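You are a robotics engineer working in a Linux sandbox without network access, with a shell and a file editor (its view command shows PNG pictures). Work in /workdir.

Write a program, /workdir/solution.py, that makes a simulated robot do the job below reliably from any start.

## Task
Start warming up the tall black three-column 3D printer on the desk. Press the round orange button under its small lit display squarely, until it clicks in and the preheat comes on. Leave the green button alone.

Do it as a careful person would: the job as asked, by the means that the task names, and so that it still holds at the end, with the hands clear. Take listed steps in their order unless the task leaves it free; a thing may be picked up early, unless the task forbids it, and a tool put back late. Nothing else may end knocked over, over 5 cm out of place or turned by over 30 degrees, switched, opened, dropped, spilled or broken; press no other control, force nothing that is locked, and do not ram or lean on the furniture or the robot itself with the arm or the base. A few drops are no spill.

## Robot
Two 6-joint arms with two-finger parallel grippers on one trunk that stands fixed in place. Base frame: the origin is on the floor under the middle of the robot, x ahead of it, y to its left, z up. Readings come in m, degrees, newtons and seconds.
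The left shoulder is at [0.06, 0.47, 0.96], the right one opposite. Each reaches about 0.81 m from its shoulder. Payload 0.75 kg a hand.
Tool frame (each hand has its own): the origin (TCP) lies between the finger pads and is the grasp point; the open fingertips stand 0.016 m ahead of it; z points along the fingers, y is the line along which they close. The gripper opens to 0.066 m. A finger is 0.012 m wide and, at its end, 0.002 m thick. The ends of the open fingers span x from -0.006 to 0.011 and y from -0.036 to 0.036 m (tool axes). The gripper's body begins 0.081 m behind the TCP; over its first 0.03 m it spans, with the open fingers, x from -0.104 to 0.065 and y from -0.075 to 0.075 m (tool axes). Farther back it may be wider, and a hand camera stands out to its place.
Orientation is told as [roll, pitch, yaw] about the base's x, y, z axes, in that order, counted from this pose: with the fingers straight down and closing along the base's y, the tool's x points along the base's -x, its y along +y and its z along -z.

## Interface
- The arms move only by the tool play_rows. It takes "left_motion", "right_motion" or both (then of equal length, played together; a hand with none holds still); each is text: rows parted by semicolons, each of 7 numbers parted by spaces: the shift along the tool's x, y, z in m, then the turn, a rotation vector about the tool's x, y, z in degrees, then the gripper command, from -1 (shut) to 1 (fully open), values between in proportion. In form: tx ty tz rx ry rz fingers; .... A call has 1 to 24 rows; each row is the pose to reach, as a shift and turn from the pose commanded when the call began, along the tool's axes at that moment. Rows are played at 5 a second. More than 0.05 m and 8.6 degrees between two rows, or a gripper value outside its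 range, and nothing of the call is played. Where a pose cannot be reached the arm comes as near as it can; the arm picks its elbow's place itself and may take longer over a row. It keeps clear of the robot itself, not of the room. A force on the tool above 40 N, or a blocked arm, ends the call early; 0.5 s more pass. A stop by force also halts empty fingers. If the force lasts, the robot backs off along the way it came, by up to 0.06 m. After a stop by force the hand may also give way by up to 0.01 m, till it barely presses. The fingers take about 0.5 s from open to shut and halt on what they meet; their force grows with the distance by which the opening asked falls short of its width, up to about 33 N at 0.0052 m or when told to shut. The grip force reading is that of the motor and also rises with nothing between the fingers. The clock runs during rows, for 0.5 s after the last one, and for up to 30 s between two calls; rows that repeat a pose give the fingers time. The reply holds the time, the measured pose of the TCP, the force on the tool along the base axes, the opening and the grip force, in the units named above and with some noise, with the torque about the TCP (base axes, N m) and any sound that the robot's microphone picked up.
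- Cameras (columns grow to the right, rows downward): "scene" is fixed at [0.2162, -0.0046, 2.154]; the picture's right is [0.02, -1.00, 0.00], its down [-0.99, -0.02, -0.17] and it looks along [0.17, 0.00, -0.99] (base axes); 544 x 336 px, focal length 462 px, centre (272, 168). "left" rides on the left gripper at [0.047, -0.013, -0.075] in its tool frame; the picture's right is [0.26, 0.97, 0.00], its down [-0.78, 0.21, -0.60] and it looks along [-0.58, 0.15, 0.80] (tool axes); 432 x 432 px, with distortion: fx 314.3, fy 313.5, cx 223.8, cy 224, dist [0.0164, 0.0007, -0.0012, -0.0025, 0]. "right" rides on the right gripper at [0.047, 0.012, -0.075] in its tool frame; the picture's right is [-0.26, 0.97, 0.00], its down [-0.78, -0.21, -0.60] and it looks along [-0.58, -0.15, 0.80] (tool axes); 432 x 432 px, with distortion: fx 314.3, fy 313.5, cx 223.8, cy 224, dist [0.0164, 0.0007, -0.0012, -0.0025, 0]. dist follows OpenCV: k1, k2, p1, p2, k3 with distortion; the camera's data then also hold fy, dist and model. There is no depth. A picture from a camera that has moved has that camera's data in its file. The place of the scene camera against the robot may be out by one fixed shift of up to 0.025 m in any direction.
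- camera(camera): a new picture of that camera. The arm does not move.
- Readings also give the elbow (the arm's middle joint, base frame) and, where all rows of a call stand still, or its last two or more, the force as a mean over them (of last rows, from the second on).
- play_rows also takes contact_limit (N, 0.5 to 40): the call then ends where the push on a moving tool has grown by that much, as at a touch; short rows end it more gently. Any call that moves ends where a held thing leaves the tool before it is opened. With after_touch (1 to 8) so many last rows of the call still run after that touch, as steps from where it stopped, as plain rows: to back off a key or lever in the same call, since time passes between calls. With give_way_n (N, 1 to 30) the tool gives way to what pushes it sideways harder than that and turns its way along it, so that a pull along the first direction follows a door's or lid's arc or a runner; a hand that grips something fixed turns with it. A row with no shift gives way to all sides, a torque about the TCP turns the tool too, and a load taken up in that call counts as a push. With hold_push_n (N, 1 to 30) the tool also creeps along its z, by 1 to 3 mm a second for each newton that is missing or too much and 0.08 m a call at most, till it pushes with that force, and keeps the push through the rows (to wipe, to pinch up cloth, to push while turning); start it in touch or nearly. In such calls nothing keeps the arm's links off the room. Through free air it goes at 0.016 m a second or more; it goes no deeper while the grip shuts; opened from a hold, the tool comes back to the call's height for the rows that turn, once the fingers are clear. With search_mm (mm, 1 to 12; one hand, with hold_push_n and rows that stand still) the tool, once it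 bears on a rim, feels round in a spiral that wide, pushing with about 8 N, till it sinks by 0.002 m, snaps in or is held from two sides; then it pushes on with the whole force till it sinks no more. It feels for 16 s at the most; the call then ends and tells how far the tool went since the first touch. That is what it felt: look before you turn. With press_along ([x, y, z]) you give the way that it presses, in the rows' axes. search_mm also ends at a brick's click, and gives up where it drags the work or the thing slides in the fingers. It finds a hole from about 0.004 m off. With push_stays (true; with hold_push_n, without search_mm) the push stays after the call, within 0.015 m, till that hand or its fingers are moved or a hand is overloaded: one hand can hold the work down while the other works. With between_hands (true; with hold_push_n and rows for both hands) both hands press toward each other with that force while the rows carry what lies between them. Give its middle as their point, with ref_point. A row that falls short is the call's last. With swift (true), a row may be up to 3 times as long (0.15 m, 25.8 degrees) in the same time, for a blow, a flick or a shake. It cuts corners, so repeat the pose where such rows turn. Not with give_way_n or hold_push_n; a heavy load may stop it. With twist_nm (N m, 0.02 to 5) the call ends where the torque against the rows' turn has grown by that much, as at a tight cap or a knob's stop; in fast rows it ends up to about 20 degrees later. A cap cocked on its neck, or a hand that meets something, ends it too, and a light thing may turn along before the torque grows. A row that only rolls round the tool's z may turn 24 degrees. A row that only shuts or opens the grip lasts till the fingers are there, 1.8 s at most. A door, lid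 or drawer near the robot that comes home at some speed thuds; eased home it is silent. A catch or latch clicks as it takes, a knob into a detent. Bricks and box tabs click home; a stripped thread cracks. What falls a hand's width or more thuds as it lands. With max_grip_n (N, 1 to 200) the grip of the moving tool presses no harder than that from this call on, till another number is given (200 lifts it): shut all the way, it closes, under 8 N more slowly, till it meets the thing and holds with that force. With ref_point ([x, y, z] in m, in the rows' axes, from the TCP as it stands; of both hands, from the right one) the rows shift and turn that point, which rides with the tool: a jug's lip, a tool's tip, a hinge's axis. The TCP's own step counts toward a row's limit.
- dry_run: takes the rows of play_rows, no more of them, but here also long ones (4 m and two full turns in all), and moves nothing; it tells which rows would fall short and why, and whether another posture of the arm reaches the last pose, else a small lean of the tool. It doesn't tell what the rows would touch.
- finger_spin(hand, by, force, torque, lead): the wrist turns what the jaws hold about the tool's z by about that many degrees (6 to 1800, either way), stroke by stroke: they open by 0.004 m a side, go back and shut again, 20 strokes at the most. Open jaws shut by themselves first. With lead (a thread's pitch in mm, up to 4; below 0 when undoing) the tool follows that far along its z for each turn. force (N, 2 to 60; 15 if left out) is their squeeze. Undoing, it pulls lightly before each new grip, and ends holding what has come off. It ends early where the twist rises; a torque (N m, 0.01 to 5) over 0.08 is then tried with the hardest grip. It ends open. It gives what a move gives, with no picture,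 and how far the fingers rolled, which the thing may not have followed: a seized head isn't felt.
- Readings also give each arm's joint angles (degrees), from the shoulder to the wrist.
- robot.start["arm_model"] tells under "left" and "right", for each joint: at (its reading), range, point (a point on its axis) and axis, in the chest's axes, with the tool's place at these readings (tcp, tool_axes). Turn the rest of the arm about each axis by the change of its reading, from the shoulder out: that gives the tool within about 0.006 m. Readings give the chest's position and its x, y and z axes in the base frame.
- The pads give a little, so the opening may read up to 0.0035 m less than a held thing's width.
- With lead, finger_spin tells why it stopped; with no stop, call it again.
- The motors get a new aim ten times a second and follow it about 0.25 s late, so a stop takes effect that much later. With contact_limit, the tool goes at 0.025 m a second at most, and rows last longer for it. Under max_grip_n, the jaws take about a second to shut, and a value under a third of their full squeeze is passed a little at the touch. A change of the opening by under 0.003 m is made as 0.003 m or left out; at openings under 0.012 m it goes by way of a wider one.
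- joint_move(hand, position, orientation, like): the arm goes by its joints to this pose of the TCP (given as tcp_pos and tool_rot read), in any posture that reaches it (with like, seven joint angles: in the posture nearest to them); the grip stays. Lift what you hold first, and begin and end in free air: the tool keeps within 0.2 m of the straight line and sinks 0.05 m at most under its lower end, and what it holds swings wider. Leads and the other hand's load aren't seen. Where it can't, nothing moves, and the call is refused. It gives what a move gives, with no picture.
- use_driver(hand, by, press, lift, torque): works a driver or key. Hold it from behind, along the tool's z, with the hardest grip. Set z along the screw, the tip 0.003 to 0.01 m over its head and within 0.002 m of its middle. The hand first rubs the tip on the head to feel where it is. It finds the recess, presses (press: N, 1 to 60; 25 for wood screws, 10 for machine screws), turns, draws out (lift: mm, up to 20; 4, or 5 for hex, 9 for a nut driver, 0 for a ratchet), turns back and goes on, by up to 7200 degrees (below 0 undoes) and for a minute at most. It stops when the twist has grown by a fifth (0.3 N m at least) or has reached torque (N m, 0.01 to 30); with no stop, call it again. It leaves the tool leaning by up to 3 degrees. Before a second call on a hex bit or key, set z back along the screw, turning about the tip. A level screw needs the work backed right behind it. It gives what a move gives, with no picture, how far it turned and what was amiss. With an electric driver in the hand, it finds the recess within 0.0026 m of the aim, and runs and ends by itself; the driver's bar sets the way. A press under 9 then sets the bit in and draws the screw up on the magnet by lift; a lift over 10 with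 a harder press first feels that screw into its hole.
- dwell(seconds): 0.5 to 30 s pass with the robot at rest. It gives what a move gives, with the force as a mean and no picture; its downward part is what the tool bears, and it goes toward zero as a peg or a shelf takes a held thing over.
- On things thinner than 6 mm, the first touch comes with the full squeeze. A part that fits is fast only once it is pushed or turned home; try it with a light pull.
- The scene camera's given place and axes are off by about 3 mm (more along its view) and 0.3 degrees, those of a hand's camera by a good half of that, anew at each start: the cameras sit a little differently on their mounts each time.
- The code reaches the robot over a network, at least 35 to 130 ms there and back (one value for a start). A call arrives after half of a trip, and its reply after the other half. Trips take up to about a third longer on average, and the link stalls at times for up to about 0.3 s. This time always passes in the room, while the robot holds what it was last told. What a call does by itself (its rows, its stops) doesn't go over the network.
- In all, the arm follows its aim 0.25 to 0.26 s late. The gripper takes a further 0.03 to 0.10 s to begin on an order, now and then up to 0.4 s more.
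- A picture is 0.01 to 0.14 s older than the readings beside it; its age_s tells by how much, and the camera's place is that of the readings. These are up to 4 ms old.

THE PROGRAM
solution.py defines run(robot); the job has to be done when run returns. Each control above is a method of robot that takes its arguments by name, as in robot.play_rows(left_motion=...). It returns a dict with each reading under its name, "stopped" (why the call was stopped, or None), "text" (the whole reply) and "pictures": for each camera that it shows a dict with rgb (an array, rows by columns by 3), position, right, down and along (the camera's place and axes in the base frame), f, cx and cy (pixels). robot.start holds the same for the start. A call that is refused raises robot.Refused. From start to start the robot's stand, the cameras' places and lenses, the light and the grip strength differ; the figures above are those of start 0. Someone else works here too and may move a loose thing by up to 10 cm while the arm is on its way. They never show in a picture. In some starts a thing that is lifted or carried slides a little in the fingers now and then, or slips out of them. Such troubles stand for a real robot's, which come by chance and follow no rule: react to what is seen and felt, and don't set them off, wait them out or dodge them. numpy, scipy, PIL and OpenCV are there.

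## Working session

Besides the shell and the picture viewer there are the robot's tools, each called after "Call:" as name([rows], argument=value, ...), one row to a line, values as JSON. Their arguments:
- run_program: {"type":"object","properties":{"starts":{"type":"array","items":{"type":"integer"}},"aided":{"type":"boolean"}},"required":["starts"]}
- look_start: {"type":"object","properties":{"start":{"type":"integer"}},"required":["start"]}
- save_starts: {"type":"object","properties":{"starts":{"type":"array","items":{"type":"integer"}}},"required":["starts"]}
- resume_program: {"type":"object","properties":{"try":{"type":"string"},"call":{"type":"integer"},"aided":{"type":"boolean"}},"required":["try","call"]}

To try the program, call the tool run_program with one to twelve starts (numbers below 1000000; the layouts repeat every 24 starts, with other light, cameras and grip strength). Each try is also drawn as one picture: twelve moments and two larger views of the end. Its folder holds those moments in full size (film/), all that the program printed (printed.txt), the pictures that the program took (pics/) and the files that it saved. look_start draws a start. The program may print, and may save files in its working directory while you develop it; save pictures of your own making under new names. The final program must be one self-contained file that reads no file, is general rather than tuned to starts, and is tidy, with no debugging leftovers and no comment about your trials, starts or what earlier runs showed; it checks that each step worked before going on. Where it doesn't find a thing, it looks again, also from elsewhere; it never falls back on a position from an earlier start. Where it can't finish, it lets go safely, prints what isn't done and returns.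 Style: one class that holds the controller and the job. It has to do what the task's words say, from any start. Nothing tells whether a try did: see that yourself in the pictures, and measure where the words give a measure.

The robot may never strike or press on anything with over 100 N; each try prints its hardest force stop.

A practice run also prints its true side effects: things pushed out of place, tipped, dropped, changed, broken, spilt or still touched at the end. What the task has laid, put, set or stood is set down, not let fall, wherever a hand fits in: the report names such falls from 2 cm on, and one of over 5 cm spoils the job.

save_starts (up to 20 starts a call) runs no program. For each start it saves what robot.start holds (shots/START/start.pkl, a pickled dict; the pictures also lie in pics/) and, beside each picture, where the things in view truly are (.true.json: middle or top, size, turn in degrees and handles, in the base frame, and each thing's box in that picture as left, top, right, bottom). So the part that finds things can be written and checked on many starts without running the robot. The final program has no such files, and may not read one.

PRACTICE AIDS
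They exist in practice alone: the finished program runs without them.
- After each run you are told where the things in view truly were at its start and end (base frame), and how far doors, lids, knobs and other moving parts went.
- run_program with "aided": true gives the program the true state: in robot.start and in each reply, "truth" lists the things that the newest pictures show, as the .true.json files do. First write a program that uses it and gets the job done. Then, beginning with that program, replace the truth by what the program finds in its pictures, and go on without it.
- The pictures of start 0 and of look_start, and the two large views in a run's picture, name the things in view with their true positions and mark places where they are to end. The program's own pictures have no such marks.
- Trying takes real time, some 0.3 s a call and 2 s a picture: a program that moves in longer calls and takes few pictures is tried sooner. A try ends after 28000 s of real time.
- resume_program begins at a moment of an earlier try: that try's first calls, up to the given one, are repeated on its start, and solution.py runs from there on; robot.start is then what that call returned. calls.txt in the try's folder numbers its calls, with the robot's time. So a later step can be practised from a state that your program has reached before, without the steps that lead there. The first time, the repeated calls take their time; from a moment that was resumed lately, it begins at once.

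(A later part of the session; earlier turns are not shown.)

Call:
run_program(starts=[0,1,2,3,4,5,6,7], aided=true)

```text
start 0: the program ran to its end; ended at 31 s after 32 calls; force stops 0; side effects: none; picture: runs/012_start0/film.png
truly, at the start (base frame, m): delta printer preheat button middle [0.531, -0.002, 1.132], slid to -0.0 (shut 0.0, open 0.003); bed printer print head middle [0.622, -0.602, 0.957], slid to 0.0 (shut 0.0, open 0.22); portable monitor middle [0.493, -0.274, 0.817], turned -119.0 degrees
truly, at the end (base frame, m): delta printer preheat button middle [0.531, -0.002, 1.132], slid to -0.0 (shut 0.0, open 0.003); delta printer print button middle [0.531, -0.038, 1.132], slid to -0.0 (shut 0.0, open 0.003); delta printer middle [0.709, 0.11, 1.166], turned -180.0 degrees; delta printer print head middle [0.676, 0.118, 1.236], slid to 0.0002 (shut 0.0, open 0.297); bed printer print head middle [0.622, -0.602, 0.957], slid to 0.0 (shut 0.0, open 0.22); delta printer power switch middle [0.54, 0.164, 0.755], turned to 24.0 degrees (shut -24.0, open 24.0); portable monitor middle [0.493, -0.274, 0.817], turned -119.0 degrees
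truly, parts that move: delta printer preheat button slides from 0 (shut) to 3 (open) mm: -0 at the start, -0 to 0.2 on the way, -0 at the end; bed printer print head slides from 0 (shut) to 220 (open) mm: 0 at the start, 0 to 0 on the way, 0 at the end; delta printer print button slides from 0 (shut) to 3 (open) mm: -0 at the start, -0 to -0 on the way, -0 at the end; delta printer print head slides from 0 (shut) to 297 (open) mm: 0.1 at the start, 0.1 to 0.2 on the way, 0.2 at the end; delta printer power switch turns from -24 (shut) to 24 (open) degrees: 24 at the start, 24 to 24 on the way, 24 at the end
    2.    53.8] F [-5.2, 18.6, -4.4] [-0.0, -0.0]   
 t 8.0 tip [-159.9   -3.    56.5] F [-1.7, 13.6, -3.2] [-0.0, -0.0]   
   look True tip [-146.    -8.    41.5] panel [ 525.4   -4.5 1123. ] [ 0.8  3.3 -0. ] lean [ 1.2 -3.3  1.3] 0.14
 t 9.7 tip [-102.6  -10.    21.6] F [-7.0, 18.9, -4.4] [-0.0, -0.0]   
   look True tip [-103.2  -10.8   20.5] panel [ 526.1   -4.3 1124.2] [ 0.6  3.2 -0.3] lean [-0.2 -0.1 -0.1] 0.14
 t 11.1 tip [-69.6  -9.7  13.1] F [-8.2, 20.6, -3.8] [-0.0, -0.0]   
   look True tip [-69.6 -10.6  12.6] panel [ 526.3   -3.5 1125.4] [ 0.5  2.6 -0.3] lean [-0.3  0.5 -0.2] 0.17
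 t 12.5 tip [-45.4 -10.3   8.2] F [-10.3, 19.5, -2.6] [-0.0, -0.0]   
   look True tip [-45.8 -11.2   7.9] panel [ 527.    -2.9 1126.1] [ 0.4  2.1 -0.7] lean [-0.1  0.9 -0.3] 0.16
 t 14.4 tip [-28.2 -14.1   7.9] F [-10.3, 20.2, -3.9] [-0.0, -0.0]   
   look True tip [-28.5 -14.7   7.4] panel [ 527.4   -2.6 1126.8] [ 0.2  1.5 -1. ] lean [-0.4  0.7  0.3] 0.21
 t 16.2 tip [-12.2  -6.1 -18.3] F [10.2, -20.9, 0.8] [-0.0, -0.0]   
   look True tip [-12.5  -7.  -18.3] panel [ 527.6   -1.7 1126.9] [ 0.2  1.3 -0.9] lean [ 0.1  1.  -1.3] 0.16
 t 18.0 tip [-15.   -0.3  -2.5] F [10.7, -21.8, 0.3] [-0.0, -0.0]   
   look True tip [-14.6  -0.2  -2.7] panel [ 527.2   -1.8 1126.9] [ 0.1  1.8 -1.2] lean [-0.2 -0.5 -0.4] 0.14
 t 19.5 tip [-9.3  2.4  2.3] F [-4.1, 3.7, -6.4] [-0.0, -0.0]   
   look True tip [-9.6  2.4  2.2] panel [ 527.5   -1.8 1127. ] [ 0.   2.1 -1.8] lean [-0.8 -0.4 -0.1] 0.12
 t 20.7 tip [-8.7 -0.1  3.8] F [5.9, -11.1, 0.3] [-0.0, -0.0]   
   look True tip [-8.6 -0.3  3.5] panel [ 527.4   -1.7 1127.3] [-0.1  2.2 -2.2] lean [-0.5 -0.6  0.5] 0.16
 t 22.0 tip [-7.  -0.8 -0.9] F [7.0, -16.7, -0.3] [-0.0, -0.0]   
   look True tip [-7.1 -0.8 -0.3] panel [ 527.4   -1.6 1126.8] [-0.   2.  -2.2] lean [-0.1  0.2 -0.2] 0.15
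 t 23.1 tip [-5.7  0.1 -0.6] F [-3.2, 2.0, -5.0] [-0.0, -0.0]   
 t 23.9 tip [-4.2  0.8  1.8] F [-5.5, 8.3, -5.8] [-0.0, -0.0]   
 t 24.7 tip [-3.4  1.4  5. ] F [-7.7, 10.2, -4.7] [-0.0, -0.0]   
 t 25.5 tip [-1.7  2.1  9.3] F [-9.0, 13.7, -5.0] [-0.0, -0.0]   
 t 26.4 tip [-0.7  2.4 10.2] F [-10.9, 15.0, -5.6] [0.2, -0.0]   
 t 27.2 tip [ 0.2  2.4 15. ] F [-12.4, 18.3, -3.9] [-0.0, -0.0]   
 t 28.0 tip [ 3.4  4.3 15.8] F [-12.2, 18.9, -4.1] [-0.0, -0.0]   
 t 28.8 tip [ 5.6  3.8 16.8] F [-12.1, 18.5, -4.5] [-0.0, -0.0]   
 t 29.6 tip [ 7.   4.7 16.8] F [-12.3, 19.2, -3.4] [-0.0, -0.0]   
 t 30.9 tip [-15.6  -0.8  -3.6] F [12.9, -21.5, 0.4] [-0.0, -0.0]

start 1: the program ran to its end; ended at 29 s after 29 calls; force stops 0; side effects: none; picture: runs/012_start1/film.png
truly, at the start (base frame, m): delta printer preheat button middle [0.481, 0.048, 1.132], slid to -0.0 (shut 0.0, open 0.003); bed printer print head middle [0.572, -0.552, 0.957], slid to 0.0 (shut 0.0, open 0.22); bed printer gantry middle [0.604, -0.635, 0.965], slid to 0.0 (shut 0.0, open 0.1); bed printer left levelling wheel middle [0.432, -0.59, 0.774], turned to 120.0 degrees (shut 0.0, open 240.0); bed printer power switch middle [0.448, -0.495, 0.742], turned to -24.0 degrees (shut -24.0, open 24.0); delta printer middle [0.659, 0.16, 1.166], turned -180.0 degrees
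truly, at the end (base frame, m): delta printer preheat button middle [0.481, 0.048, 1.132], slid to -0.0 (shut 0.0, open 0.003); delta printer print button middle [0.481, 0.012, 1.132], slid to -0.0 (shut 0.0, open 0.003); delta printer middle [0.659, 0.16, 1.166], turned -180.0 degrees; delta printer print head middle [0.626, 0.168, 1.236], slid to 0.0002 (shut 0.0, open 0.297); bed printer print head middle [0.572, -0.552, 0.957], slid to 0.0 (shut 0.0, open 0.22); bed printer gantry middle [0.604, -0.635, 0.965], slid to 0.0 (shut 0.0, open 0.1); portable monitor middle [0.443, -0.224, 0.817], turned -119.0 degrees; bed printer left levelling wheel middle [0.432, -0.59, 0.774], turned to 120.0 degrees (shut 0.0, open 240.0); bed printer power switch middle [0.448, -0.495, 0.742], turned to -24.0 degrees (shut -24.0, open 24.0)
truly, parts that move: delta printer preheat button slides from 0 (shut) to 3 (open) mm: -0 at the start, -0 to 0.5 on the way, -0 at the end; bed printer print head slides from 0 (shut) to 220 (open) mm: 0 at the start, 0 to 0 on the way, 0 at the end; bed printer gantry slides from 0 (shut) to 100 (open) mm: 0 at the start, 0 to 0 on the way, 0 at the end; bed printer left levelling wheel turns from 0 (shut) to 240 (open) degrees: 120 at the start, 120 to 120 on the way, 120 at the end; bed printer power switch turns from -24 (shut) to 24 (open) degrees: -24 at the start, -24 to -24 on the way, -24 at the end; delta printer print button slides from 0 (shut) to 3 (open) mm: -0 at the start, -0 to -0 on the way, -0 at the end; delta printer print head slides from 0 (shut) to 297 (open) mm: 0.1 at the start, 0.1 to 0.2 on the way, 0.2 at the end; delta printer power switch turns from -24 (shut) to 24 (open) degrees: 24 at the start, 24 to 24 on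 the way, 24 at the end
 t 4.7 tip [-161.2    1.4   54.1] F [-1.7, 16.8, -4.8] [-0.0, -0.0]   
 t 8.2 tip [-161.2   -2.3   59. ] F [-0.8, 13.5, -5.7] [-0.0, -0.0]   
   look True tip [-174.1   -7.7   78. ] panel [ 473.8   46.4 1139.7] [5.  0.4 0.9] lean [ 1.3 -0.4  4.7] 0.13
 t 10.2 tip [-99.5 -10.2  23.8] F [-1.0, -1.7, 5.2] [-0.0, -0.0]   
   look True tip [-97.8  -7.2  26.4] panel [ 472.4   42.9 1137.5] [5.  0.  0.6] lean [-0.   0.5  1. ] 0.17
 t 11.7 tip [-70.5  -8.1  10.1] F [-3.9, 10.2, 0.2] [-0.0, -0.0]   
   look True tip [-70.4  -7.8  11.3] panel [ 472.5   42.  1136.6] [ 4.9 -0.4 -0. ] lean [-1.   0.8 -0.6] 0.14
 t 13.2 tip [-45.9 -10.9   9.1] F [-7.3, 15.6, -2.5] [-0.0, -0.0]   
   look True tip [-46.  -11.1   9.4] panel [ 472.8   41.9 1136.6] [ 4.8 -0.6 -0.5] lean [-0.3  0.2 -0.5] 0.14
 t 15.2 tip [-26.6 -14.5   6.7] F [-6.8, 12.9, -1.4] [-0.0, -0.0]   
   look True tip [-26.9 -14.3   7. ] panel [ 473.1   41.6 1136.3] [ 4.8 -0.8 -0.5] lean [ 0.1  0.  -0.1] 0.21
 t 17.1 tip [-14.8  -5.6 -10. ] F [5.1, -15.4, 0.3] [-0.0, -0.0]   
   look True tip [-13.9  -4.9  -9.3] panel [ 472.3   41.  1135.4] [ 4.8 -0.4 -0.5] lean [ 0.   0.  -0.7] 0.14
 t 18.5 tip [-14.   -3.5  -7.1] F [5.4, -16.9, -2.1] [-0.0, -0.0]   
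   look True tip [-14.   -3.6  -7. ] panel [ 472.3   41.1 1135.3] [ 4.8 -0.2 -0.5] lean [-0.  -0.1 -0.6] 0.15
 t 20.1 tip [-15.4   0.9   0.6] F [5.6, -15.2, -3.1] [-0.0, -0.0]   
   look True tip [-16.1   0.3   0.8] panel [ 473.    41.5 1135.1] [ 4.7 -0.2 -1.3] lean [-1.   0.1 -0.2] 0.18
 t 21.6 tip [-9.8  1.3  0.4] F [3.6, -12.3, -2.9] [-0.0, -0.0]   
   look True tip [-10.1   1.    0.7] panel [ 473.3   41.7 1134.9] [ 4.6 -0.  -1.9] lean [-0.7  0.2 -0.2] 0.16
 t 22.6 tip [-9.2  1.8  0.8] F [-1.5, 0.2, -5.8] [-0.0, -0.0]   
 t 23.5 tip [-7.1  2.7  1.8] F [-2.6, 3.1, -5.8] [-0.0, -0.0]   
 t 24.4 tip [-4.7  2.6  2.5] F [1.6, -5.1, -2.6] [-0.0, -0.0]   
 t 25.3 tip [-3.1  3.4  2.6] F [-4.2, 2.2, -5.0] [-0.0, -0.0]   
 t 26.1 tip [-1.3  4.1  4.8] F [-3.8, 5.7, -5.4] [-0.0, -0.0]   
 t 27.0 tip [0.7 5.1 6.5] F [-4.8, 5.8, -4.1] [-0.0, -0.0]   
 t 27.8 tip [1.4 4.6 7.4] F [-6.2, 8.9, -5.4] [0.4, -0.0]   
CONTACT DEPTH [np.float64(0.0009640658295770627)]
 t 29.2 tip [-23.4  -0.9   0.6] F [9.3, -18.2, -0.5] [-0.0, -0.0]

start 2: the program ran to its end; ended at 30 s after 35 calls; force stops 0; side effects: none; picture: runs/012_start2/film.png
truly, at the start (base frame, m): delta printer preheat button middle [0.481, -0.002, 1.132], slid to -0.0 (shut 0.0, open 0.003); bed printer print head middle [0.572, -0.602, 0.957], slid to 0.0 (shut 0.0, open 0.22); bed printer gantry middle [0.604, -0.685, 0.965], slid to 0.0 (shut 0.0, open 0.1); portable monitor middle [0.443, -0.274, 0.817], turned -119.0 degrees; bed printer left levelling wheel middle [0.432, -0.64, 0.774], turned to 120.0 degrees (shut 0.0, open 240.0); bed printer power switch middle [0.448, -0.545, 0.742], turned to -24.0 degrees (shut -24.0, open 24.0)
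truly, at the end (base frame, m): delta printer preheat button middle [0.481, -0.002, 1.132], slid to -0.0 (shut 0.0, open 0.003); delta printer print button middle [0.481, -0.038, 1.132], slid to -0.0 (shut 0.0, open 0.003); delta printer middle [0.659, 0.11, 1.166], turned -180.0 degrees; delta printer print head middle [0.626, 0.118, 1.236], slid to 0.0001 (shut 0.0, open 0.297); bed printer print head middle [0.572, -0.602, 0.957], slid to 0.0 (shut 0.0, open 0.22); delta printer power switch middle [0.49, 0.164, 0.755], turned to 24.0 degrees (shut -24.0, open 24.0); bed printer gantry middle [0.604, -0.685, 0.965], slid to 0.0 (shut 0.0, open 0.1); portable monitor middle [0.443, -0.274, 0.817], turned -119.0 degrees; bed printer left levelling wheel middle [0.432, -0.64, 0.774], turned to 120.0 degrees (shut 0.0, open 240.0); bed printer power switch middle [0.448, -0.545, 0.742], turned to -24.0 degrees (shut -24.0, open 24.0)
truly, parts that move: delta printer preheat button slides from 0 (shut) to 3 (open) mm: -0 at the start, -0 to 0.3 on the way, -0 at the end; bed printer print head slides from 0 (shut) to 220 (open) mm: 0 at the start, 0 to 0 on the way, 0 at the end; bed printer gantry slides from 0 (shut) to 100 (open) mm: 0 at the start, 0 to 0 on the way, 0 at the end; bed printer left levelling wheel turns from 0 (shut) to 240 (open) degrees: 120 at the start, 120 to 120 on the way, 120 at the end; bed printer power switch turns from -24 (shut) to 24 (open) degrees: -24 at the start, -24 to -24 on the way, -24 at the end; delta printer print button slides from 0 (shut) to 3 (open) mm: -0 at the start, -0 to -0 on the way, -0 at the end; delta printer print head slides from 0 (shut) to 297 (open) mm: 0.1 at the start, 0.1 to 0.1 on the way, 0.1 at the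 end; delta printer power switch turns from -24 (shut) to 24 (open) degrees: 24 at the start, 24 to 24 on the way, 24 at the end
 [ 457.4  -37.1 1164.1] [-0.6 -5.3 -4. ] lean [0.  0.5 0.7] 0.13
 t 10.6 tip [-98.5 -10.9  18.9] F [-4.1, 17.4, -2.5] [-0.0, -0.0]   
   look True tip [-97.2 -10.   20. ] panel [ 456.1  -38.1 1163.1] [-0.7 -5.5 -4.1] lean [-0.1 -0.2  0.1] 0.12
 t 11.9 tip [-69.1  -8.4  13.4] F [-6.7, 22.5, -4.7] [-0.0, -0.0]   
   look True tip [-68.5 -10.5  17.2] panel [ 456.   -36.3 1159.5] [-0.3 -5.7 -4.4] lean [-0.3  0.   0.4] 0.16
 t 13.2 tip [-44.  -11.8  10.1] F [-7.2, 23.3, -3.8] [-0.0, -0.0]   
   look True tip [-43.8 -13.3  13.1] panel [ 456.3  -34.6 1156.6] [ 0.  -5.7 -4.3] lean [-0.3 -0.   0.8] 0.11
 t 14.7 tip [-29.7 -15.8  10.7] F [-8.6, 24.0, -4.9] [-0.0, -0.0]   
   look True tip [-30.1 -16.6  12.5] panel [ 456.8  -33.7 1154.9] [ 0.1 -5.7 -4.1] lean [0.5 0.1 0.3] 0.18
 t 15.9 tip [-27.6 -16.   10. ] F [0.5, -1.0, 4.9] [-0.0, -0.0]   
   look True tip [-26.8 -15.7  10.5] panel [ 456.1  -33.8 1154.5] [ 0.2 -6.  -4. ] lean [0.5 0.2 0.3] 0.21
 t 17.1 tip [-26.9 -13.3   8.2] F [2.5, -5.7, 5.8] [-0.0, -0.0]   
   look True tip [-26.7 -13.2   8.4] panel [ 455.9  -33.9 1154.4] [ 0.2 -6.4 -4. ] lean [-0.3  0.5 -0. ] 0.23
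 t 18.8 tip [-16.   -3.6 -20.4] F [5.1, -18.8, 0.1] [-0.0, -0.0]   
   look True tip [-12.1  -1.9 -18.1] panel [ 452.3  -35.5 1151.6] [ 0.5 -6.  -4.4] lean [-0.6  0.5 -1.4] 0.21
 t 20.6 tip [-13.6  -0.8  -7.8] F [7.6, -23.2, -0.4] [-0.0, -0.0]   
   look True tip [-14.1  -0.9  -8.7] panel [ 452.8  -35.4 1152.3] [ 0.5 -5.4 -4.4] lean [-0.3 -0.7 -0.7] 0.16
 t 21.9 tip [-15.3  -0.5   0.7] F [8.2, -25.1, 0.1] [-0.0, -0.0]   
   look True tip [-17.1  -1.3   0.8] panel [ 454.6  -35.  1152.3] [ 0.3 -5.2 -5.2] lean [-0.4 -0.5 -0.2] 0.19
 t 23.2 tip [-10.9  -0.6   0.8] F [-3.0, 3.4, -7.5] [-0.0, -0.0]   
   look True tip [-11.5  -1.4   1.5] panel [ 455.3  -34.4 1151.7] [ 0.3 -5.1 -5.8] lean [-0.5 -0.1 -0. ] 0.13
 t 24.4 tip [-8.3 -1.8  0.4] F [3.9, -11.5, -3.6] [-0.0, -0.0]   
   look True tip [-8.2 -2.   0.8] panel [ 455.3  -34.2 1151.3] [ 0.4 -5.1 -5.7] lean [ 0.1  0.3 -0.2] 0.17
 t 25.6 tip [-6.8 -0.4 -0.8] F [8.7, -25.8, 0.9] [-0.0, -0.0]   
   look True tip [-6.7  0.1 -0.5] panel [ 455.1  -34.7 1151. ] [ 0.4 -4.9 -5.8] lean [ 0.1 -0.1  0.3] 0.18
 t 26.5 tip [-5.8  1.  -0.5] F [1.2, -5.8, -4.6] [-0.0, -0.0]   
 t 27.3 tip [-4.2  1.9 -0.5] F [0.4, -6.5, -5.4] [-0.0, -0.0]   
 t 28.1 tip [-2.4  2.6 -0.3] F [-1.5, 0.2, -6.8] [0.3, -0.0]   
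CONTACT DEPTH [np.float64(-0.0026832316660354905)]
 t 29.5 tip [-28.2   2.7  -0.8] F [8.9, -24.2, 0.2] [-0.0, -0.0]

start 3: the program ran to its end; ended at 29 s after 34 calls; force stops 0; side effects: none; picture: runs/012_start3/film.png
truly, at the start (base frame, m): delta printer preheat button middle [0.531, -0.002, 1.132], slid to -0.0 (shut 0.0, open 0.003); bed printer print head middle [0.622, -0.602, 0.957], slid to 0.0 (shut 0.0, open 0.22); portable monitor middle [0.493, -0.274, 0.817], turned -119.0 degrees
truly, at the end (base frame, m): delta printer preheat button middle [0.531, -0.002, 1.132], slid to -0.0 (shut 0.0, open 0.003); delta printer print button middle [0.531, -0.038, 1.132], slid to -0.0 (shut 0.0, open 0.003); delta printer middle [0.709, 0.11, 1.166], turned -180.0 degrees; delta printer print head middle [0.676, 0.118, 1.236], slid to 0.0002 (shut 0.0, open 0.297); bed printer print head middle [0.622, -0.602, 0.957], slid to 0.0 (shut 0.0, open 0.22); delta printer power switch middle [0.54, 0.164, 0.755], turned to 24.0 degrees (shut -24.0, open 24.0); portable monitor middle [0.493, -0.274, 0.817], turned -119.0 degrees
truly, parts that move: delta printer preheat button slides from 0 (shut) to 3 (open) mm: -0 at the start, -0 to 0.4 on the way, -0 at the end; bed printer print head slides from 0 (shut) to 220 (open) mm: 0 at the start, 0 to 0 on the way, 0 at the end; delta printer print button slides from 0 (shut) to 3 (open) mm: -0 at the start, -0 to -0 on the way, -0 at the end; delta printer print head slides from 0 (shut) to 297 (open) mm: 0.1 at the start, 0.1 to 0.2 on the way, 0.2 at the end; delta printer power switch turns from -24 (shut) to 24 (open) degrees: 24 at the start, 24 to 24 on the way, 24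 at the end
164.6    9.5   59.6] panel [ 525.   -14.  1129.2] [-0.9  1.  -1.3] lean [ 0.2 -1.  -2.1] 0.13
 t 10.6 tip [-101.7   -2.3   39.7] F [-8.4, 22.2, -5.8] [-0.0, -0.0]   
   look True tip [-101.5   -3.8   40.3] panel [ 525.   -12.  1128.9] [-0.9  0.8 -1. ] lean [-0.2 -0.3  1.9] 0.12
 t 11.8 tip [-99.7  -8.9  22.2] F [-1.3, 1.2, 3.7] [-0.0, -0.0]   
   look True tip [-99.7  -9.   24.1] panel [ 525.1  -11.7 1127.6] [-0.9  0.5 -0.9] lean [0.1 0.3 1. ] 0.11
 t 13.1 tip [-71.  -10.    8.4] F [-9.3, 22.4, -3.9] [-0.0, -0.0]   
   look True tip [-71.2 -11.6   8.4] panel [ 525.5  -10.6 1127.8] [-1.1  0.3 -1.3] lean [-0.3  0.7 -0.7] 0.14
 t 14.4 tip [-44.  -10.8  10.2] F [-11.0, 23.1, -2.9] [-0.0, -0.0]   
   look True tip [-44.1 -11.5  10.2] panel [ 525.6   -9.8 1127.9] [-1.1  0.1 -1.2] lean [-0.3  0.2  0.1] 0.14
 t 15.8 tip [-27.9 -14.3   8.2] F [-13.0, 25.5, -5.3] [-0.0, -0.0]   
   look True tip [-28.1 -14.5   8.6] panel [ 525.8   -9.5 1127.8] [-1.  -0.4 -1.1] lean [ 0.3  0.5 -0.1] 0.16
 t 17.5 tip [-13.4  -4.2 -10.8] F [7.7, -17.9, 2.5] [-0.0, -0.0]   
   look True tip [-12.8  -5.1 -11. ] panel [ 525.3   -8.7 1127.9] [-1.1  0.1 -1.3] lean [-0.1 -0.1 -0.7] 0.16
 t 19.0 tip [-14.4  -2.4 -11.1] F [13.0, -25.7, -0.4] [-0.0, -0.0]   
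   look True tip [-14.1  -2.4 -11.2] panel [ 525.1   -8.7 1128. ] [-1.   0.2 -1.2] lean [-0.  -0.  -1.1] 0.15
 t 20.3 tip [-16.1   1.3  -1.5] F [9.5, -21.6, -0.9] [-0.0, -0.0]   
   look True tip [-16.2   1.7  -1.6] panel [ 525.1   -9.2 1128.1] [-1.2  0.2 -1.5] lean [-0.3  0.2 -0. ] 0.13
 t 21.6 tip [-10.1   2.5   7.2] F [-5.8, 9.4, -7.1] [-0.0, -0.0]   
   look True tip [-10.8   2.2   7.1] panel [ 525.7   -9.1 1128.2] [-1.2  0.4 -2.5] lean [-0.9 -0.4  0.4] 0.22
 t 22.9 tip [-9.  -0.1  7.1] F [2.5, -9.1, 1.6] [-0.0, -0.0]   
   look True tip [-9.2 -0.1  7.2] panel [ 525.9   -9.1 1128. ] [-1.3  0.6 -2.7] lean [-0.2 -0.4  0.8] 0.18
 t 24.3 tip [-7.9 -0.1 -1.1] F [7.5, -16.8, 3.2] [-0.0, -0.0]   
   look True tip [-7.5 -0.4 -1. ] panel [ 525.5   -8.8 1127.9] [-1.2  0.5 -2.3] lean [ 0.6  0.1 -0.1] 0.17
 t 25.2 tip [-6.2  0.3 -0.9] F [-3.8, 4.0, -2.6] [-0.0, -0.0]   
 t 26.0 tip [-4.9  1.2 -0.9] F [-7.5, 11.2, -3.7] [-0.0, -0.0]   
 t 26.7 tip [-3.6  1.1  3.9] F [-10.6, 17.2, -4.6] [-0.0, -0.0]   
 t 27.5 tip [-2.   2.2  5.1] F [-9.2, 12.7, -2.5] [-0.0, -0.0]   
 t 28.2 tip [-1.5  1.3  7.3] F [-14.0, 22.9, -4.9] [0.4, -0.0]   
CONTACT DEPTH [np.float64(-0.0019411782204428313)]
 t 29.4 tip [-23.7  -3.7 -12.1] F [13.5, -24.0, 0.4] [-0.0, -0.0]

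start 4: the program ran to its end; ended at 30 s after 32 calls; force stops 0; side effects: none; picture: runs/012_start4/film.png
truly, at the start (base frame, m): delta printer preheat button middle [0.481, 0.048, 1.132], slid to -0.0 (shut 0.0, open 0.003); bed printer print head middle [0.572, -0.552, 0.957], slid to 0.0 (shut 0.0, open 0.22); bed printer gantry middle [0.604, -0.635, 0.965], slid to 0.0 (shut 0.0, open 0.1); bed printer left levelling wheel middle [0.432, -0.59, 0.774], turned to 120.0 degrees (shut 0.0, open 240.0); bed printer power switch middle [0.448, -0.495, 0.742], turned to -24.0 degrees (shut -24.0, open 24.0); delta printer middle [0.659, 0.16, 1.166], turned -180.0 degrees; portable monitor middle [0.443, -0.224, 0.817], turned -119.0 degrees; delta printer print head middle [0.626, 0.168, 1.236], slid to 0.0001 (shut 0.0, open 0.297)
truly, at the end (base frame, m): delta printer preheat button middle [0.481, 0.048, 1.132], slid to -0.0 (shut 0.0, open 0.003); delta printer print button middle [0.481, 0.012, 1.132], slid to -0.0 (shut 0.0, open 0.003); delta printer middle [0.659, 0.16, 1.166], turned -180.0 degrees; delta printer print head middle [0.626, 0.168, 1.236], slid to 0.0001 (shut 0.0, open 0.297); bed printer print head middle [0.572, -0.552, 0.957], slid to 0.0 (shut 0.0, open 0.22); bed printer gantry middle [0.604, -0.635, 0.965], slid to 0.0 (shut 0.0, open 0.1); delta printer power switch middle [0.49, 0.214, 0.755], turned to 24.0 degrees (shut -24.0, open 24.0); portable monitor middle [0.443, -0.224, 0.817], turned -119.0 degrees; bed printer left levelling wheel middle [0.432, -0.59, 0.774], turned to 120.0 degrees (shut 0.0, open 240.0); bed printer power switch middle [0.448, -0.495, 0.742], turned to -24.0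 degrees (shut -24.0, open 24.0)
truly, parts that move: delta printer preheat button slides from 0 (shut) to 3 (open) mm: -0 at the start, -0 to -0 on the way, -0 at the end; bed printer print head slides from 0 (shut) to 220 (open) mm: 0 at the start, 0 to 0 on the way, 0 at the end; bed printer gantry slides from 0 (shut) to 100 (open) mm: 0 at the start, 0 to 0 on the way, 0 at the end; bed printer left levelling wheel turns from 0 (shut) to 240 (open) degrees: 120 at the start, 120 to 120 on the way, 120 at the end; bed printer power switch turns from -24 (shut) to 24 (open) degrees: -24 at the start, -24 to -24 on the way, -24 at the end; delta printer print head slides from 0 (shut) to 297 (open) mm: 0.1 at the start, 0.1 to 0.1 on the way, 0.1 at the end; delta printer print button slides from 0 (shut) to 3 (open) mm: -0 at the start, -0 to -0 on the way, -0 at the end; delta printer power switch turns from -24 (shut) to 24 (open) degrees: 24 at the start, 24 to 24 on the way, 24 at the end
   2.2   54.4] F [-1.2, 9.0, -0.3] [-0.0, -0.0]   
 t 8.0 tip [-160.4   -2.5   58.5] F [-0.5, 9.8, -3.3] [-0.0, -0.0]   
   look True tip [-138.1    0.1   36.8] panel [ 472.5   38.  1146.1] [-3.5 -1.1 -0.1] lean [ 0.8  0.8 -3.4] 0.14
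 t 9.6 tip [-101.8   -9.2   19.8] F [-5.3, 15.0, -3.1] [-0.0, -0.0]   
   look True tip [-101.1  -10.2   22.4] panel [ 471.9   38.6 1144. ] [-3.4 -1.4 -0.2] lean [-0.1  0.6 -0.3] 0.13
 t 11.1 tip [-69.9  -9.8  13.2] F [-6.1, 15.4, -2.0] [-0.0, -0.0]   
   look True tip [-69.3 -10.6  15. ] panel [ 471.4   39.1 1142.5] [-3.3 -1.6 -0.4] lean [-0.4  0.5  0.1] 0.17
 t 12.5 tip [-45.2 -10.7   9.5] F [-7.3, 15.1, -2.1] [-0.0, -0.0]   
   look True tip [-45.2 -10.9  10.9] panel [ 471.5   39.2 1141.4] [-3.2 -1.8 -0.5] lean [-0.1  0.4  0.5] 0.12
 t 14.1 tip [-27.5 -14.6   9. ] F [-7.8, 16.7, -2.7] [-0.0, -0.0]   
   look True tip [-27.5 -14.4  10.4] panel [ 471.5   39.  1140.1] [-3.2 -2.  -0.5] lean [ 0.2 -0.3  0.2] 0.21
 t 15.3 tip [-26.9 -14.3   8.6] F [-5.6, 13.4, -1.3] [-0.0, -0.0]   
   look True tip [-27.  -14.7   8.5] panel [ 471.6   39.4 1140.3] [-3.1 -2.2 -0.4] lean [0.3 0.2 0.2] 0.16
 t 17.2 tip [-14.9  -3.8  -7.2] F [2.5, -11.0, 1.9] [-0.0, -0.0]   
   look True tip [-13.5  -4.4  -7.3] panel [ 470.3   40.  1140.2] [-3.  -1.9 -0.4] lean [-0.1  0.2 -0.3] 0.13
 t 18.6 tip [-14.5  -2.1 -11.4] F [7.7, -17.6, -1.3] [-0.0, -0.0]   
   look True tip [-14.5  -2.2 -11.4] panel [ 470.3   40.  1140.3] [-3.  -1.9 -0.4] lean [ 0.1  0.5 -1.1] 0.13
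 t 20.0 tip [-15.7  -0.   -1. ] F [6.5, -13.3, -1.8] [-0.0, -0.0]   
   look True tip [-16.5   0.3  -1.3] panel [ 471.1   39.5 1140.7] [-3.1 -2.  -1.1] lean [-0.7  0.1 -0.4] 0.15
 t 21.5 tip [-10.6   1.5  -1.5] F [-1.5, 0.8, -5.6] [-0.0, -0.0]   
   look True tip [-10.8   1.4  -0.9] panel [ 471.3   39.5 1140.1] [-3.2 -2.  -1.4] lean [-0.6  0.1 -0.4] 0.16
 t 22.5 tip [-8.1  2.1  1.3] F [-2.4, 3.0, -6.5] [-0.0, -0.0]   
 t 23.3 tip [-6.8  2.2  3.3] F [-3.3, 4.0, -5.7] [-0.0, -0.0]   
 t 24.1 tip [-5.   2.6  4.3] F [-2.8, 4.9, -5.5] [-0.0, -0.0]   
 t 25.0 tip [-3.3  3.5  5.2] F [-3.2, 4.2, -4.2] [-0.0, -0.0]   
 t 25.8 tip [-1.3  3.8  7.5] F [-4.7, 7.3, -4.6] [-0.0, -0.0]   
 t 26.6 tip [0.1 4.  9.2] F [-5.3, 10.3, -4.1] [-0.0, -0.0]   
 t 27.4 tip [ 2.1  4.6 11.4] F [-6.5, 10.3, -4.0] [-0.0, -0.0]   
 t 28.3 tip [ 4.1  4.8 12.8] F [-6.6, 11.8, -3.7] [-0.0, -0.0]   
 t 29.1 tip [ 5.6  5.2 13.8] F [-7.3, 11.0, -3.7] [-0.0, -0.0]   
 t 30.3 tip [-19.1   0.5   3.1] F [8.4, -17.4, -0.1] [-0.0, -0.0]

start 5: the program ran to its end; ended at 26 s after 29 calls; force stops 0; side effects: none; picture: runs/012_start5/film.png
truly, at the start (base frame, m): delta printer preheat button middle [0.481, -0.002, 1.132], slid to -0.0 (shut 0.0, open 0.003); bed printer print head middle [0.572, -0.602, 0.957], slid to 0.0 (shut 0.0, open 0.22); bed printer gantry middle [0.604, -0.685, 0.965], slid to 0.0 (shut 0.0, open 0.1); portable monitor middle [0.443, -0.274, 0.817], turned -119.0 degrees; bed printer left levelling wheel middle [0.432, -0.64, 0.774], turned to 120.0 degrees (shut 0.0, open 240.0); bed printer power switch middle [0.448, -0.545, 0.742], turned to -24.0 degrees (shut -24.0, open 24.0)
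truly, at the end (base frame, m): delta printer preheat button middle [0.481, -0.002, 1.132], slid to -0.0 (shut 0.0, open 0.003); delta printer print button middle [0.481, -0.038, 1.132], slid to -0.0 (shut 0.0, open 0.003); delta printer middle [0.659, 0.11, 1.166], turned -180.0 degrees; delta printer print head middle [0.626, 0.118, 1.236], slid to 0.0002 (shut 0.0, open 0.297); bed printer print head middle [0.572, -0.602, 0.957], slid to 0.0 (shut 0.0, open 0.22); delta printer power switch middle [0.49, 0.164, 0.755], turned to 24.0 degrees (shut -24.0, open 24.0); portable monitor middle [0.443, -0.274, 0.817], turned -119.0 degrees; bed printer gantry middle [0.604, -0.685, 0.965], slid to 0.0 (shut 0.0, open 0.1); bed printer left levelling wheel middle [0.432, -0.64, 0.774], turned to 120.0 degrees (shut 0.0, open 240.0); bed printer power switch middle [0.448, -0.545, 0.742], turned to -24.0 degrees (shut -24.0, open 24.0)
truly, parts that move: delta printer preheat button slides from 0 (shut) to 3 (open) mm: -0 at the start, -0 to 1.1 on the way, -0 at the end; bed printer print head slides from 0 (shut) to 220 (open) mm: 0 at the start, 0 to 0 on the way, 0 at the end; bed printer gantry slides from 0 (shut) to 100 (open) mm: 0 at the start, 0 to 0 on the way, 0 at the end; bed printer left levelling wheel turns from 0 (shut) to 240 (open) degrees: 120 at the start, 120 to 120 on the way, 120 at the end; bed printer power switch turns from -24 (shut) to 24 (open) degrees: -24 at the start, -24 to -24 on the way, -24 at the end; delta printer print button slides from 0 (shut) to 3 (open) mm: -0 at the start, -0 to -0 on the way, -0 at the end; delta printer print head slides from 0 (shut) to 297 (open) mm: 0.1 at the start, 0.1 to 0.2 on the way, 0.2 at the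 end; delta printer power switch turns from -24 (shut) to 24 (open) degrees: 24 at the start, 24 to 24 on the way, 24 at the end
 t 4.5 tip [-159.7    1.3   53.7] F [-1.9, 18.2, -5.3] [-0.0, -0.0]   
 t 7.9 tip [-160.1   -2.9   57.3] F [-1.3, 14.0, -5.3] [-0.0, -0.0]   
   look True tip [-161.7   -5.3   75.5] panel [ 487.4   22.1 1107.8] [-0.6  4.4  3.8] lean [ 4.3 -4.5 -0.9] 0.13
 t 9.8 tip [-102.1   -9.9   20.7] F [-5.5, 18.0, -4.1] [-0.0, -0.0]   
   look True tip [-104.4   -9.9   16. ] panel [ 490.1   22.3 1112.4] [-1.   4.3  3.9] lean [ 0.3  0.2 -0.5] 0.12
 t 11.1 tip [-70.2  -9.6  12.3] F [-6.6, 14.3, -1.9] [-0.0, -0.0]   
   look True tip [-70.6  -8.7   9.7] panel [ 491.    21.2 1115.3] [-1.3  4.   3.7] lean [ 0.   0.8 -0.1] 0.15
 t 12.4 tip [-44.3 -10.4  10.2] F [-6.2, 13.9, -1.7] [-0.0, -0.0]   
   look True tip [-44.1  -9.    8.6] panel [ 491.   20. 1117.] [-1.4  3.9  3.8] lean [-0.1 -0.  -0. ] 0.13
 t 13.9 tip [-28.1 -14.9   8.9] F [-10.1, 19.7, -4.5] [-0.0, -0.0]   
   look True tip [-28.5 -13.9   8.4] panel [ 491.5   19.  1117.7] [-1.5  3.4  3.8] lean [-0.1  0.3 -0.2] 0.23
 t 15.7 tip [-13.5  -4.4 -14.6] F [6.5, -18.4, 0.9] [-0.0, -0.0]   
   look True tip [-14.8  -5.7 -16.9] panel [ 493.    20.5 1119.8] [-1.6  3.7  4. ] lean [-0.1  0.3 -1. ] 0.16
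 t 17.1 tip [-15.4  -1.6  -4.5] F [7.5, -20.5, 0.6] [-0.0, -0.0]   
   look True tip [-14.9  -1.   -4.3] panel [ 492.6   19.8 1119.7] [-1.8  3.8  3.7] lean [-0.3 -0.2 -0.4] 0.14
 t 18.3 tip [-15.6   0.1   0.1] F [8.2, -22.0, 1.2] [-0.0, -0.0]   
   look True tip [-15.8   0.    0.4] panel [ 492.8   19.7 1119.4] [-1.9  3.6  3.1] lean [-0.4  0.  -0.2] 0.14
 t 19.6 tip [-8.8  1.3  0.6] F [2.5, -8.4, -2.9] [-0.0, -0.0]   
   look True tip [-8.9  1.5 -0.1] panel [ 493.    19.5 1120.1] [-2.   3.8  2.9] lean [-0.2  0.1 -0.2] 0.14
 t 20.5 tip [-7.6  2.  -0.1] F [0.2, -3.5, -3.4] [-0.0, -0.0]   
 t 21.3 tip [-5.6  2.8  0.4] F [-2.2, 3.6, -5.6] [-0.0, -0.0]   
 t 22.1 tip [-3.3  3.2  2. ] F [-3.4, 4.4, -5.1] [-0.0, -0.0]   
 t 22.9 tip [-2.4  3.5  3.1] F [-3.5, 6.4, -4.8] [-0.0, -0.0]   
 t 23.6 tip [-0.3  4.   4.9] F [-5.9, 8.4, -5.0] [-0.0, -0.0]   
 t 24.4 tip [1.1 4.4 6.9] F [-7.5, 11.0, -5.7] [0.0, -0.0]   
 t 25.1 tip [2.1 4.  8.4] F [-8.1, 12.0, -4.7] [1.1, -0.0]   
CONTACT DEPTH [np.float64(0.0009690194179763202)]
 t 26.4 tip [-21.5   1.   -1.4] F [9.2, -20.4, 0.9] [-0.0, -0.0]

start 6: the program ran to its end; ended at 32 s after 37 calls; force stops 0; side effects: none; picture: runs/012_start6/film.png
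truly, at the start (base frame, m): delta printer preheat button middle [0.531, -0.002, 1.132], slid to -0.0 (shut 0.0, open 0.003); bed printer print head middle [0.622, -0.602, 0.957], slid to 0.0 (shut 0.0, open 0.22); portable monitor middle [0.493, -0.274, 0.817], turned -119.0 degrees
truly, at the end (base frame, m): delta printer preheat button middle [0.531, -0.002, 1.132], slid to -0.0 (shut 0.0, open 0.003); delta printer print button middle [0.531, -0.038, 1.132], slid to -0.0 (shut 0.0, open 0.003); delta printer middle [0.709, 0.11, 1.166], turned -180.0 degrees; delta printer print head middle [0.676, 0.118, 1.236], slid to 0.0002 (shut 0.0, open 0.297); delta printer power switch middle [0.54, 0.164, 0.755], turned to 24.0 degrees (shut -24.0, open 24.0); portable monitor middle [0.493, -0.274, 0.817], turned -119.0 degrees; bed printer print head middle [0.622, -0.602, 0.957], slid to 0.0 (shut 0.0, open 0.22)
truly, parts that move: delta printer preheat button slides from 0 (shut) to 3 (open) mm: -0 at the start, -0 to 1.7 on the way, -0 at the end; bed printer print head slides from 0 (shut) to 220 (open) mm: 0 at the start, 0 to 0 on the way, 0 at the end; delta printer print button slides from 0 (shut) to 3 (open) mm: -0 at the start, -0 to -0 on the way, -0 at the end; delta printer print head slides from 0 (shut) to 297 (open) mm: 0.1 at the start, 0.1 to 0.2 on the way, 0.2 at the end; delta printer power switch turns from -24 (shut) to 24 (open) degrees: 24 at the start, 24 to 24 on the way, 24 at the end
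 -10.3  12.5] F [-8.0, 19.7, -3.4] [-0.0, -0.0]   
   look True tip [-70.3 -10.5  14.6] panel [ 514.3  -18.4 1142.1] [ 4.  -2.6 -1.8] lean [0.2 0.9 0.3] 0.13
 t 12.3 tip [-45.3 -10.5  10.1] F [-10.8, 21.0, -3.2] [-0.0, -0.0]   
   look True tip [-45.4 -11.1  12. ] panel [ 514.6  -17.9 1140.6] [ 4.  -3.  -2.2] lean [-0.6  0.3 -0.2] 0.18
 t 14.1 tip [-26.8 -14.2   8.3] F [-10.1, 21.2, -4.4] [-0.0, -0.0]   
   look True tip [-26.7 -14.8   9.5] panel [ 514.6  -17.2 1139.6] [ 4.1 -3.2 -2.2] lean [-0.1  0.2 -0. ] 0.15
 t 15.8 tip [-13.2  -7.9 -20.1] F [9.2, -22.8, 0.0] [-0.0, -0.0]   
   look True tip [-11.2  -5.1 -18.2] panel [ 512.6  -19.8 1137.4] [ 4.2 -3.3 -2.1] lean [ 0.4  0.8 -1.1] 0.14
 t 17.6 tip [-14.3   0.1  -4.7] F [6.6, -10.9, -4.0] [-0.0, -0.0]   
   look True tip [-14.9  -1.2  -5.2] panel [ 513.3  -18.7 1137.9] [ 4.1 -2.8 -2.3] lean [-0.2 -0.3 -0.9] 0.15
 t 18.7 tip [-16.2   1.    1.3] F [9.5, -18.8, -1.8] [-0.0, -0.0]   
   look True tip [-16.6   0.3   1.3] panel [ 513.8  -18.  1137.9] [ 4.  -2.8 -2.6] lean [-0.6  0.  -0. ] 0.15
 t 20.1 tip [-11.2   1.    5.9] F [-3.3, 4.4, -6.0] [-0.0, -0.0]   
   look True tip [-11.7   0.5   6.3] panel [ 514.4  -17.6 1137.4] [ 4.1 -2.5 -2.8] lean [ 0.  -0.4  0.6] 0.15
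 t 21.4 tip [-8.7  2.4  6.9] F [-6.2, 9.3, -4.5] [-0.0, -0.0]   
   look True tip [-8.8  2.2  7.4] panel [ 514.5  -17.5 1136.9] [ 4.  -2.3 -3.3] lean [-0.5 -0.6  0.6] 0.2
 t 22.8 tip [-7.9  1.1  7.1] F [-1.8, 1.3, -0.1] [-0.0, -0.0]   
   look True tip [-8.   0.9  7.1] panel [ 514.6  -17.3 1136.9] [ 4.  -2.3 -3.4] lean [-0.1 -0.3  0.7] 0.14
 t 24.2 tip [-7.9  1.3  4.4] F [1.5, -6.5, 4.0] [-0.0, -0.0]   
   look True tip [-7.9  1.5  4.3] panel [ 514.6  -17.4 1136.9] [ 4.1 -2.2 -3.2] lean [-0.  -0.3  0.7] 0.16
 t 25.3 tip [-7.8  1.   2.2] F [1.6, -3.4, 4.7] [-0.0, -0.0]   
   look True tip [-7.7  1.3  2.3] panel [ 514.4  -17.6 1136.9] [ 4.  -2.6 -3.1] lean [0.2 0.2 0.1] 0.17
 t 26.3 tip [-6.9  1.5  1.4] F [-7.7, 12.3, -0.3] [-0.0, -0.0]   
 t 27.1 tip [-4.9  1.1 -0.1] F [-11.3, 19.8, -3.6] [-0.0, -0.0]   
 t 27.9 tip [-3.2  1.6 -0.9] F [-11.1, 20.0, -2.7] [-0.0, -0.0]   
 t 28.6 tip [-0.6  1.2 -0.5] F [-12.1, 20.2, -3.9] [-0.0, -0.0]   
 t 29.4 tip [ 0.4  1.5 -0.3] F [-11.7, 19.6, -3.8] [-0.0, -0.0]   
 t 30.2 tip [ 2.1  0.9 -0.6] F [-12.3, 21.3, -3.2] [0.0, -0.0]   
 t 31.0 tip [ 3.9  0.5 -0.2] F [-15.1, 21.9, -3.8] [1.7, -0.0]   
CONTACT DEPTH [np.float64(0.0021715105897525426)]
 t 32.2 tip [-19.5  -5.8 -22.2] F [12.1, -22.4, -1.0] [-0.0, -0.0]

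start 7: the program ran to its end; ended at 34 s after 37 calls; force stops 0; side effects: none; picture: runs/012_start7/film.png
truly, at the start (base frame, m): delta printer preheat button middle [0.481, 0.048, 1.132], slid to -0.0 (shut 0.0, open 0.003); bed printer print head middle [0.572, -0.552, 0.957], slid to 0.0 (shut 0.0, open 0.22); bed printer gantry middle [0.604, -0.635, 0.965], slid to 0.0 (shut 0.0, open 0.1); bed printer left levelling wheel middle [0.432, -0.59, 0.774], turned to 120.0 degrees (shut 0.0, open 240.0); bed printer power switch middle [0.448, -0.495, 0.742], turned to -24.0 degrees (shut -24.0, open 24.0); portable monitor middle [0.443, -0.224, 0.817], turned -119.0 degrees; delta printer middle [0.659, 0.16, 1.166], turned -180.0 degrees
truly, at the end (base frame, m): delta printer preheat button middle [0.481, 0.048, 1.132], slid to -0.0 (shut 0.0, open 0.003); delta printer print button middle [0.481, 0.012, 1.132], slid to -0.0 (shut 0.0, open 0.003); delta printer middle [0.659, 0.16, 1.166], turned -180.0 degrees; delta printer print head middle [0.626, 0.168, 1.236], slid to 0.0002 (shut 0.0, open 0.297); bed printer print head middle [0.572, -0.552, 0.957], slid to 0.0 (shut 0.0, open 0.22); bed printer gantry middle [0.604, -0.635, 0.965], slid to 0.0 (shut 0.0, open 0.1); delta printer power switch middle [0.49, 0.214, 0.755], turned to 24.0 degrees (shut -24.0, open 24.0); portable monitor middle [0.443, -0.224, 0.817], turned -119.0 degrees; bed printer left levelling wheel middle [0.432, -0.59, 0.774], turned to 120.0 degrees (shut 0.0, open 240.0); bed printer power switch middle [0.448, -0.495, 0.742], turned to -24.0 degrees (shut -24.0, open 24.0)
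truly, parts that move: delta printer preheat button slides from 0 (shut) to 3 (open) mm: -0 at the start, -0 to 1.1 on the way, -0 at the end; bed printer print head slides from 0 (shut) to 220 (open) mm: 0 at the start, 0 to 0 on the way, 0 at the end; bed printer gantry slides from 0 (shut) to 100 (open) mm: 0 at the start, 0 to 0 on the way, 0 at the end; bed printer left levelling wheel turns from 0 (shut) to 240 (open) degrees: 120 at the start, 120 to 120 on the way, 120 at the end; bed printer power switch turns from -24 (shut) to 24 (open) degrees: -24 at the start, -24 to -24 on the way, -24 at the end; delta printer print button slides from 0 (shut) to 3 (open) mm: -0 at the start, -0 to -0 on the way, -0 at the end; delta printer print head slides from 0 (shut) to 297 (open) mm: 0.1 at the start, 0.1 to 0.2 on the way, 0.2 at the end; delta printer power switch turns from -24 (shut) to 24 (open) degrees: 24 at the start, 24 to 24 on the way, 24 at the end
ip [-70.5  -9.1   7.9] F [-7.4, 16.2, -2.2] [-0.0, -0.0]   
   look True tip [-71.4  -9.3   5.9] panel [ 481.    62.7 1117.1] [-0.8  3.2  2.6] lean [-0.  1. -1.] 0.14
 t 13.0 tip [-45.5  -9.3   9.7] F [-8.2, 17.4, -2.4] [-0.0, -0.0]   
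   look True tip [-45.7  -8.7   8.2] panel [ 481.4   62.  1119. ] [-0.9  2.7  2.5] lean [-0.3  0.3 -0.3] 0.16
 t 14.9 tip [-27.2 -15.3   7.3] F [-8.4, 16.8, -2.7] [-0.0, -0.0]   
   look True tip [-27.4 -15.2   6.4] panel [ 481.9   61.6 1119.8] [-1.2  2.5  2.2] lean [-0.3  0.6  0. ] 0.2
 t 16.7 tip [-13.2  -5.3  -9.5] F [6.2, -17.7, 0.4] [-0.0, -0.0]   
   look True tip [-14.2  -6.6 -10.9] panel [ 482.9   62.9 1121. ] [-1.3  3.   2.1] lean [-0.2 -0.1 -1.2] 0.13
 t 18.4 tip [-15.5  -1.7  -4.3] F [7.4, -19.9, -0.3] [-0.0, -0.0]   
   look True tip [-15.4  -1.3  -4.4] panel [ 482.7   62.5 1121. ] [-1.4  3.2  1.8] lean [-0.4 -0.5 -0.6] 0.16
 t 19.6 tip [-16.1   1.    0.4] F [5.2, -15.9, -1.7] [-0.0, -0.0]   
   look True tip [-16.    1.3   0.1] panel [ 482.6   62.1 1121.3] [-1.5  3.3  1.6] lean [-0.2 -0.1  0.5] 0.13
 t 21.1 tip [-9.7  2.8  0.3] F [-2.5, 0.2, -5.6] [-0.0, -0.0]   
   look True tip [-9.7  2.9 -0.2] panel [ 482.7   61.9 1121.7] [-1.5  3.6  1.2] lean [-0.3 -0.2  0.1] 0.17
 t 22.3 tip [-8.2  1.3  4. ] F [-5.0, 8.8, -5.9] [-0.0, -0.0]   
   look True tip [-8.2  1.4  4.1] panel [ 482.7   61.7 1121.6] [-1.6  3.4  1. ] lean [-0.1 -0.1 -0.1] 0.19
 t 23.6 tip [-8.3  1.   5.6] F [-6.8, 13.6, -4.3] [-0.0, -0.0]   
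   look True tip [-8.4  1.1  5.2] panel [ 482.8   61.6 1122.1] [-1.8  3.5  0.9] lean [-0.1 -0.3  0. ] 0.23
 t 24.9 tip [-8.2 -0.4  5.2] F [0.0, -4.7, 2.0] [-0.0, -0.0]   
   look True tip [-8.2 -0.4  5.6] panel [ 482.8   61.6 1121.6] [-1.6  3.5  0.8] lean [ 0.1 -0.1  1.1] 0.21
 t 26.2 tip [-8.  -0.1  3.7] F [1.4, -4.0, 6.2] [-0.0, -0.0]   
   look True tip [-8.3 -0.4  3.8] panel [ 483.1   61.9 1121.5] [-1.6  3.6  0.9] lean [ 0.2 -0.   0.8] 0.2
 t 27.3 tip [-8.3 -0.6  2.7] F [-3.5, 3.5, 2.6] [-0.0, -0.0]   
 t 28.1 tip [-5.2  0.9  1.3] F [-7.7, 10.6, -1.0] [-0.0, -0.0]   
 t 28.9 tip [-3.5  0.6 -1.3] F [-8.7, 14.5, -1.4] [-0.0, -0.0]   
 t 29.8 tip [-2.1  0.7 -2. ] F [-10.2, 16.4, -1.8] [-0.0, -0.0]   
 t 30.6 tip [ 1.   1.6 -2.2] F [-9.7, 16.4, -1.6] [-0.0, -0.0]   
 t 31.4 tip [ 2.2  0.5 -1.5] F [-10.8, 16.3, -3.1] [-0.0, -0.0]   
 t 32.2 tip [ 3.5 -0.  -1.2] F [-12.0, 18.1, -3.3] [0.8, -0.0]   
CONTACT DEPTH [np.float64(0.0026961199111600028)]
 t 33.6 tip [-18.9  -4.9 -14.8] F [10.1, -17.8, -0.9] [-0.0, -0.0]
```

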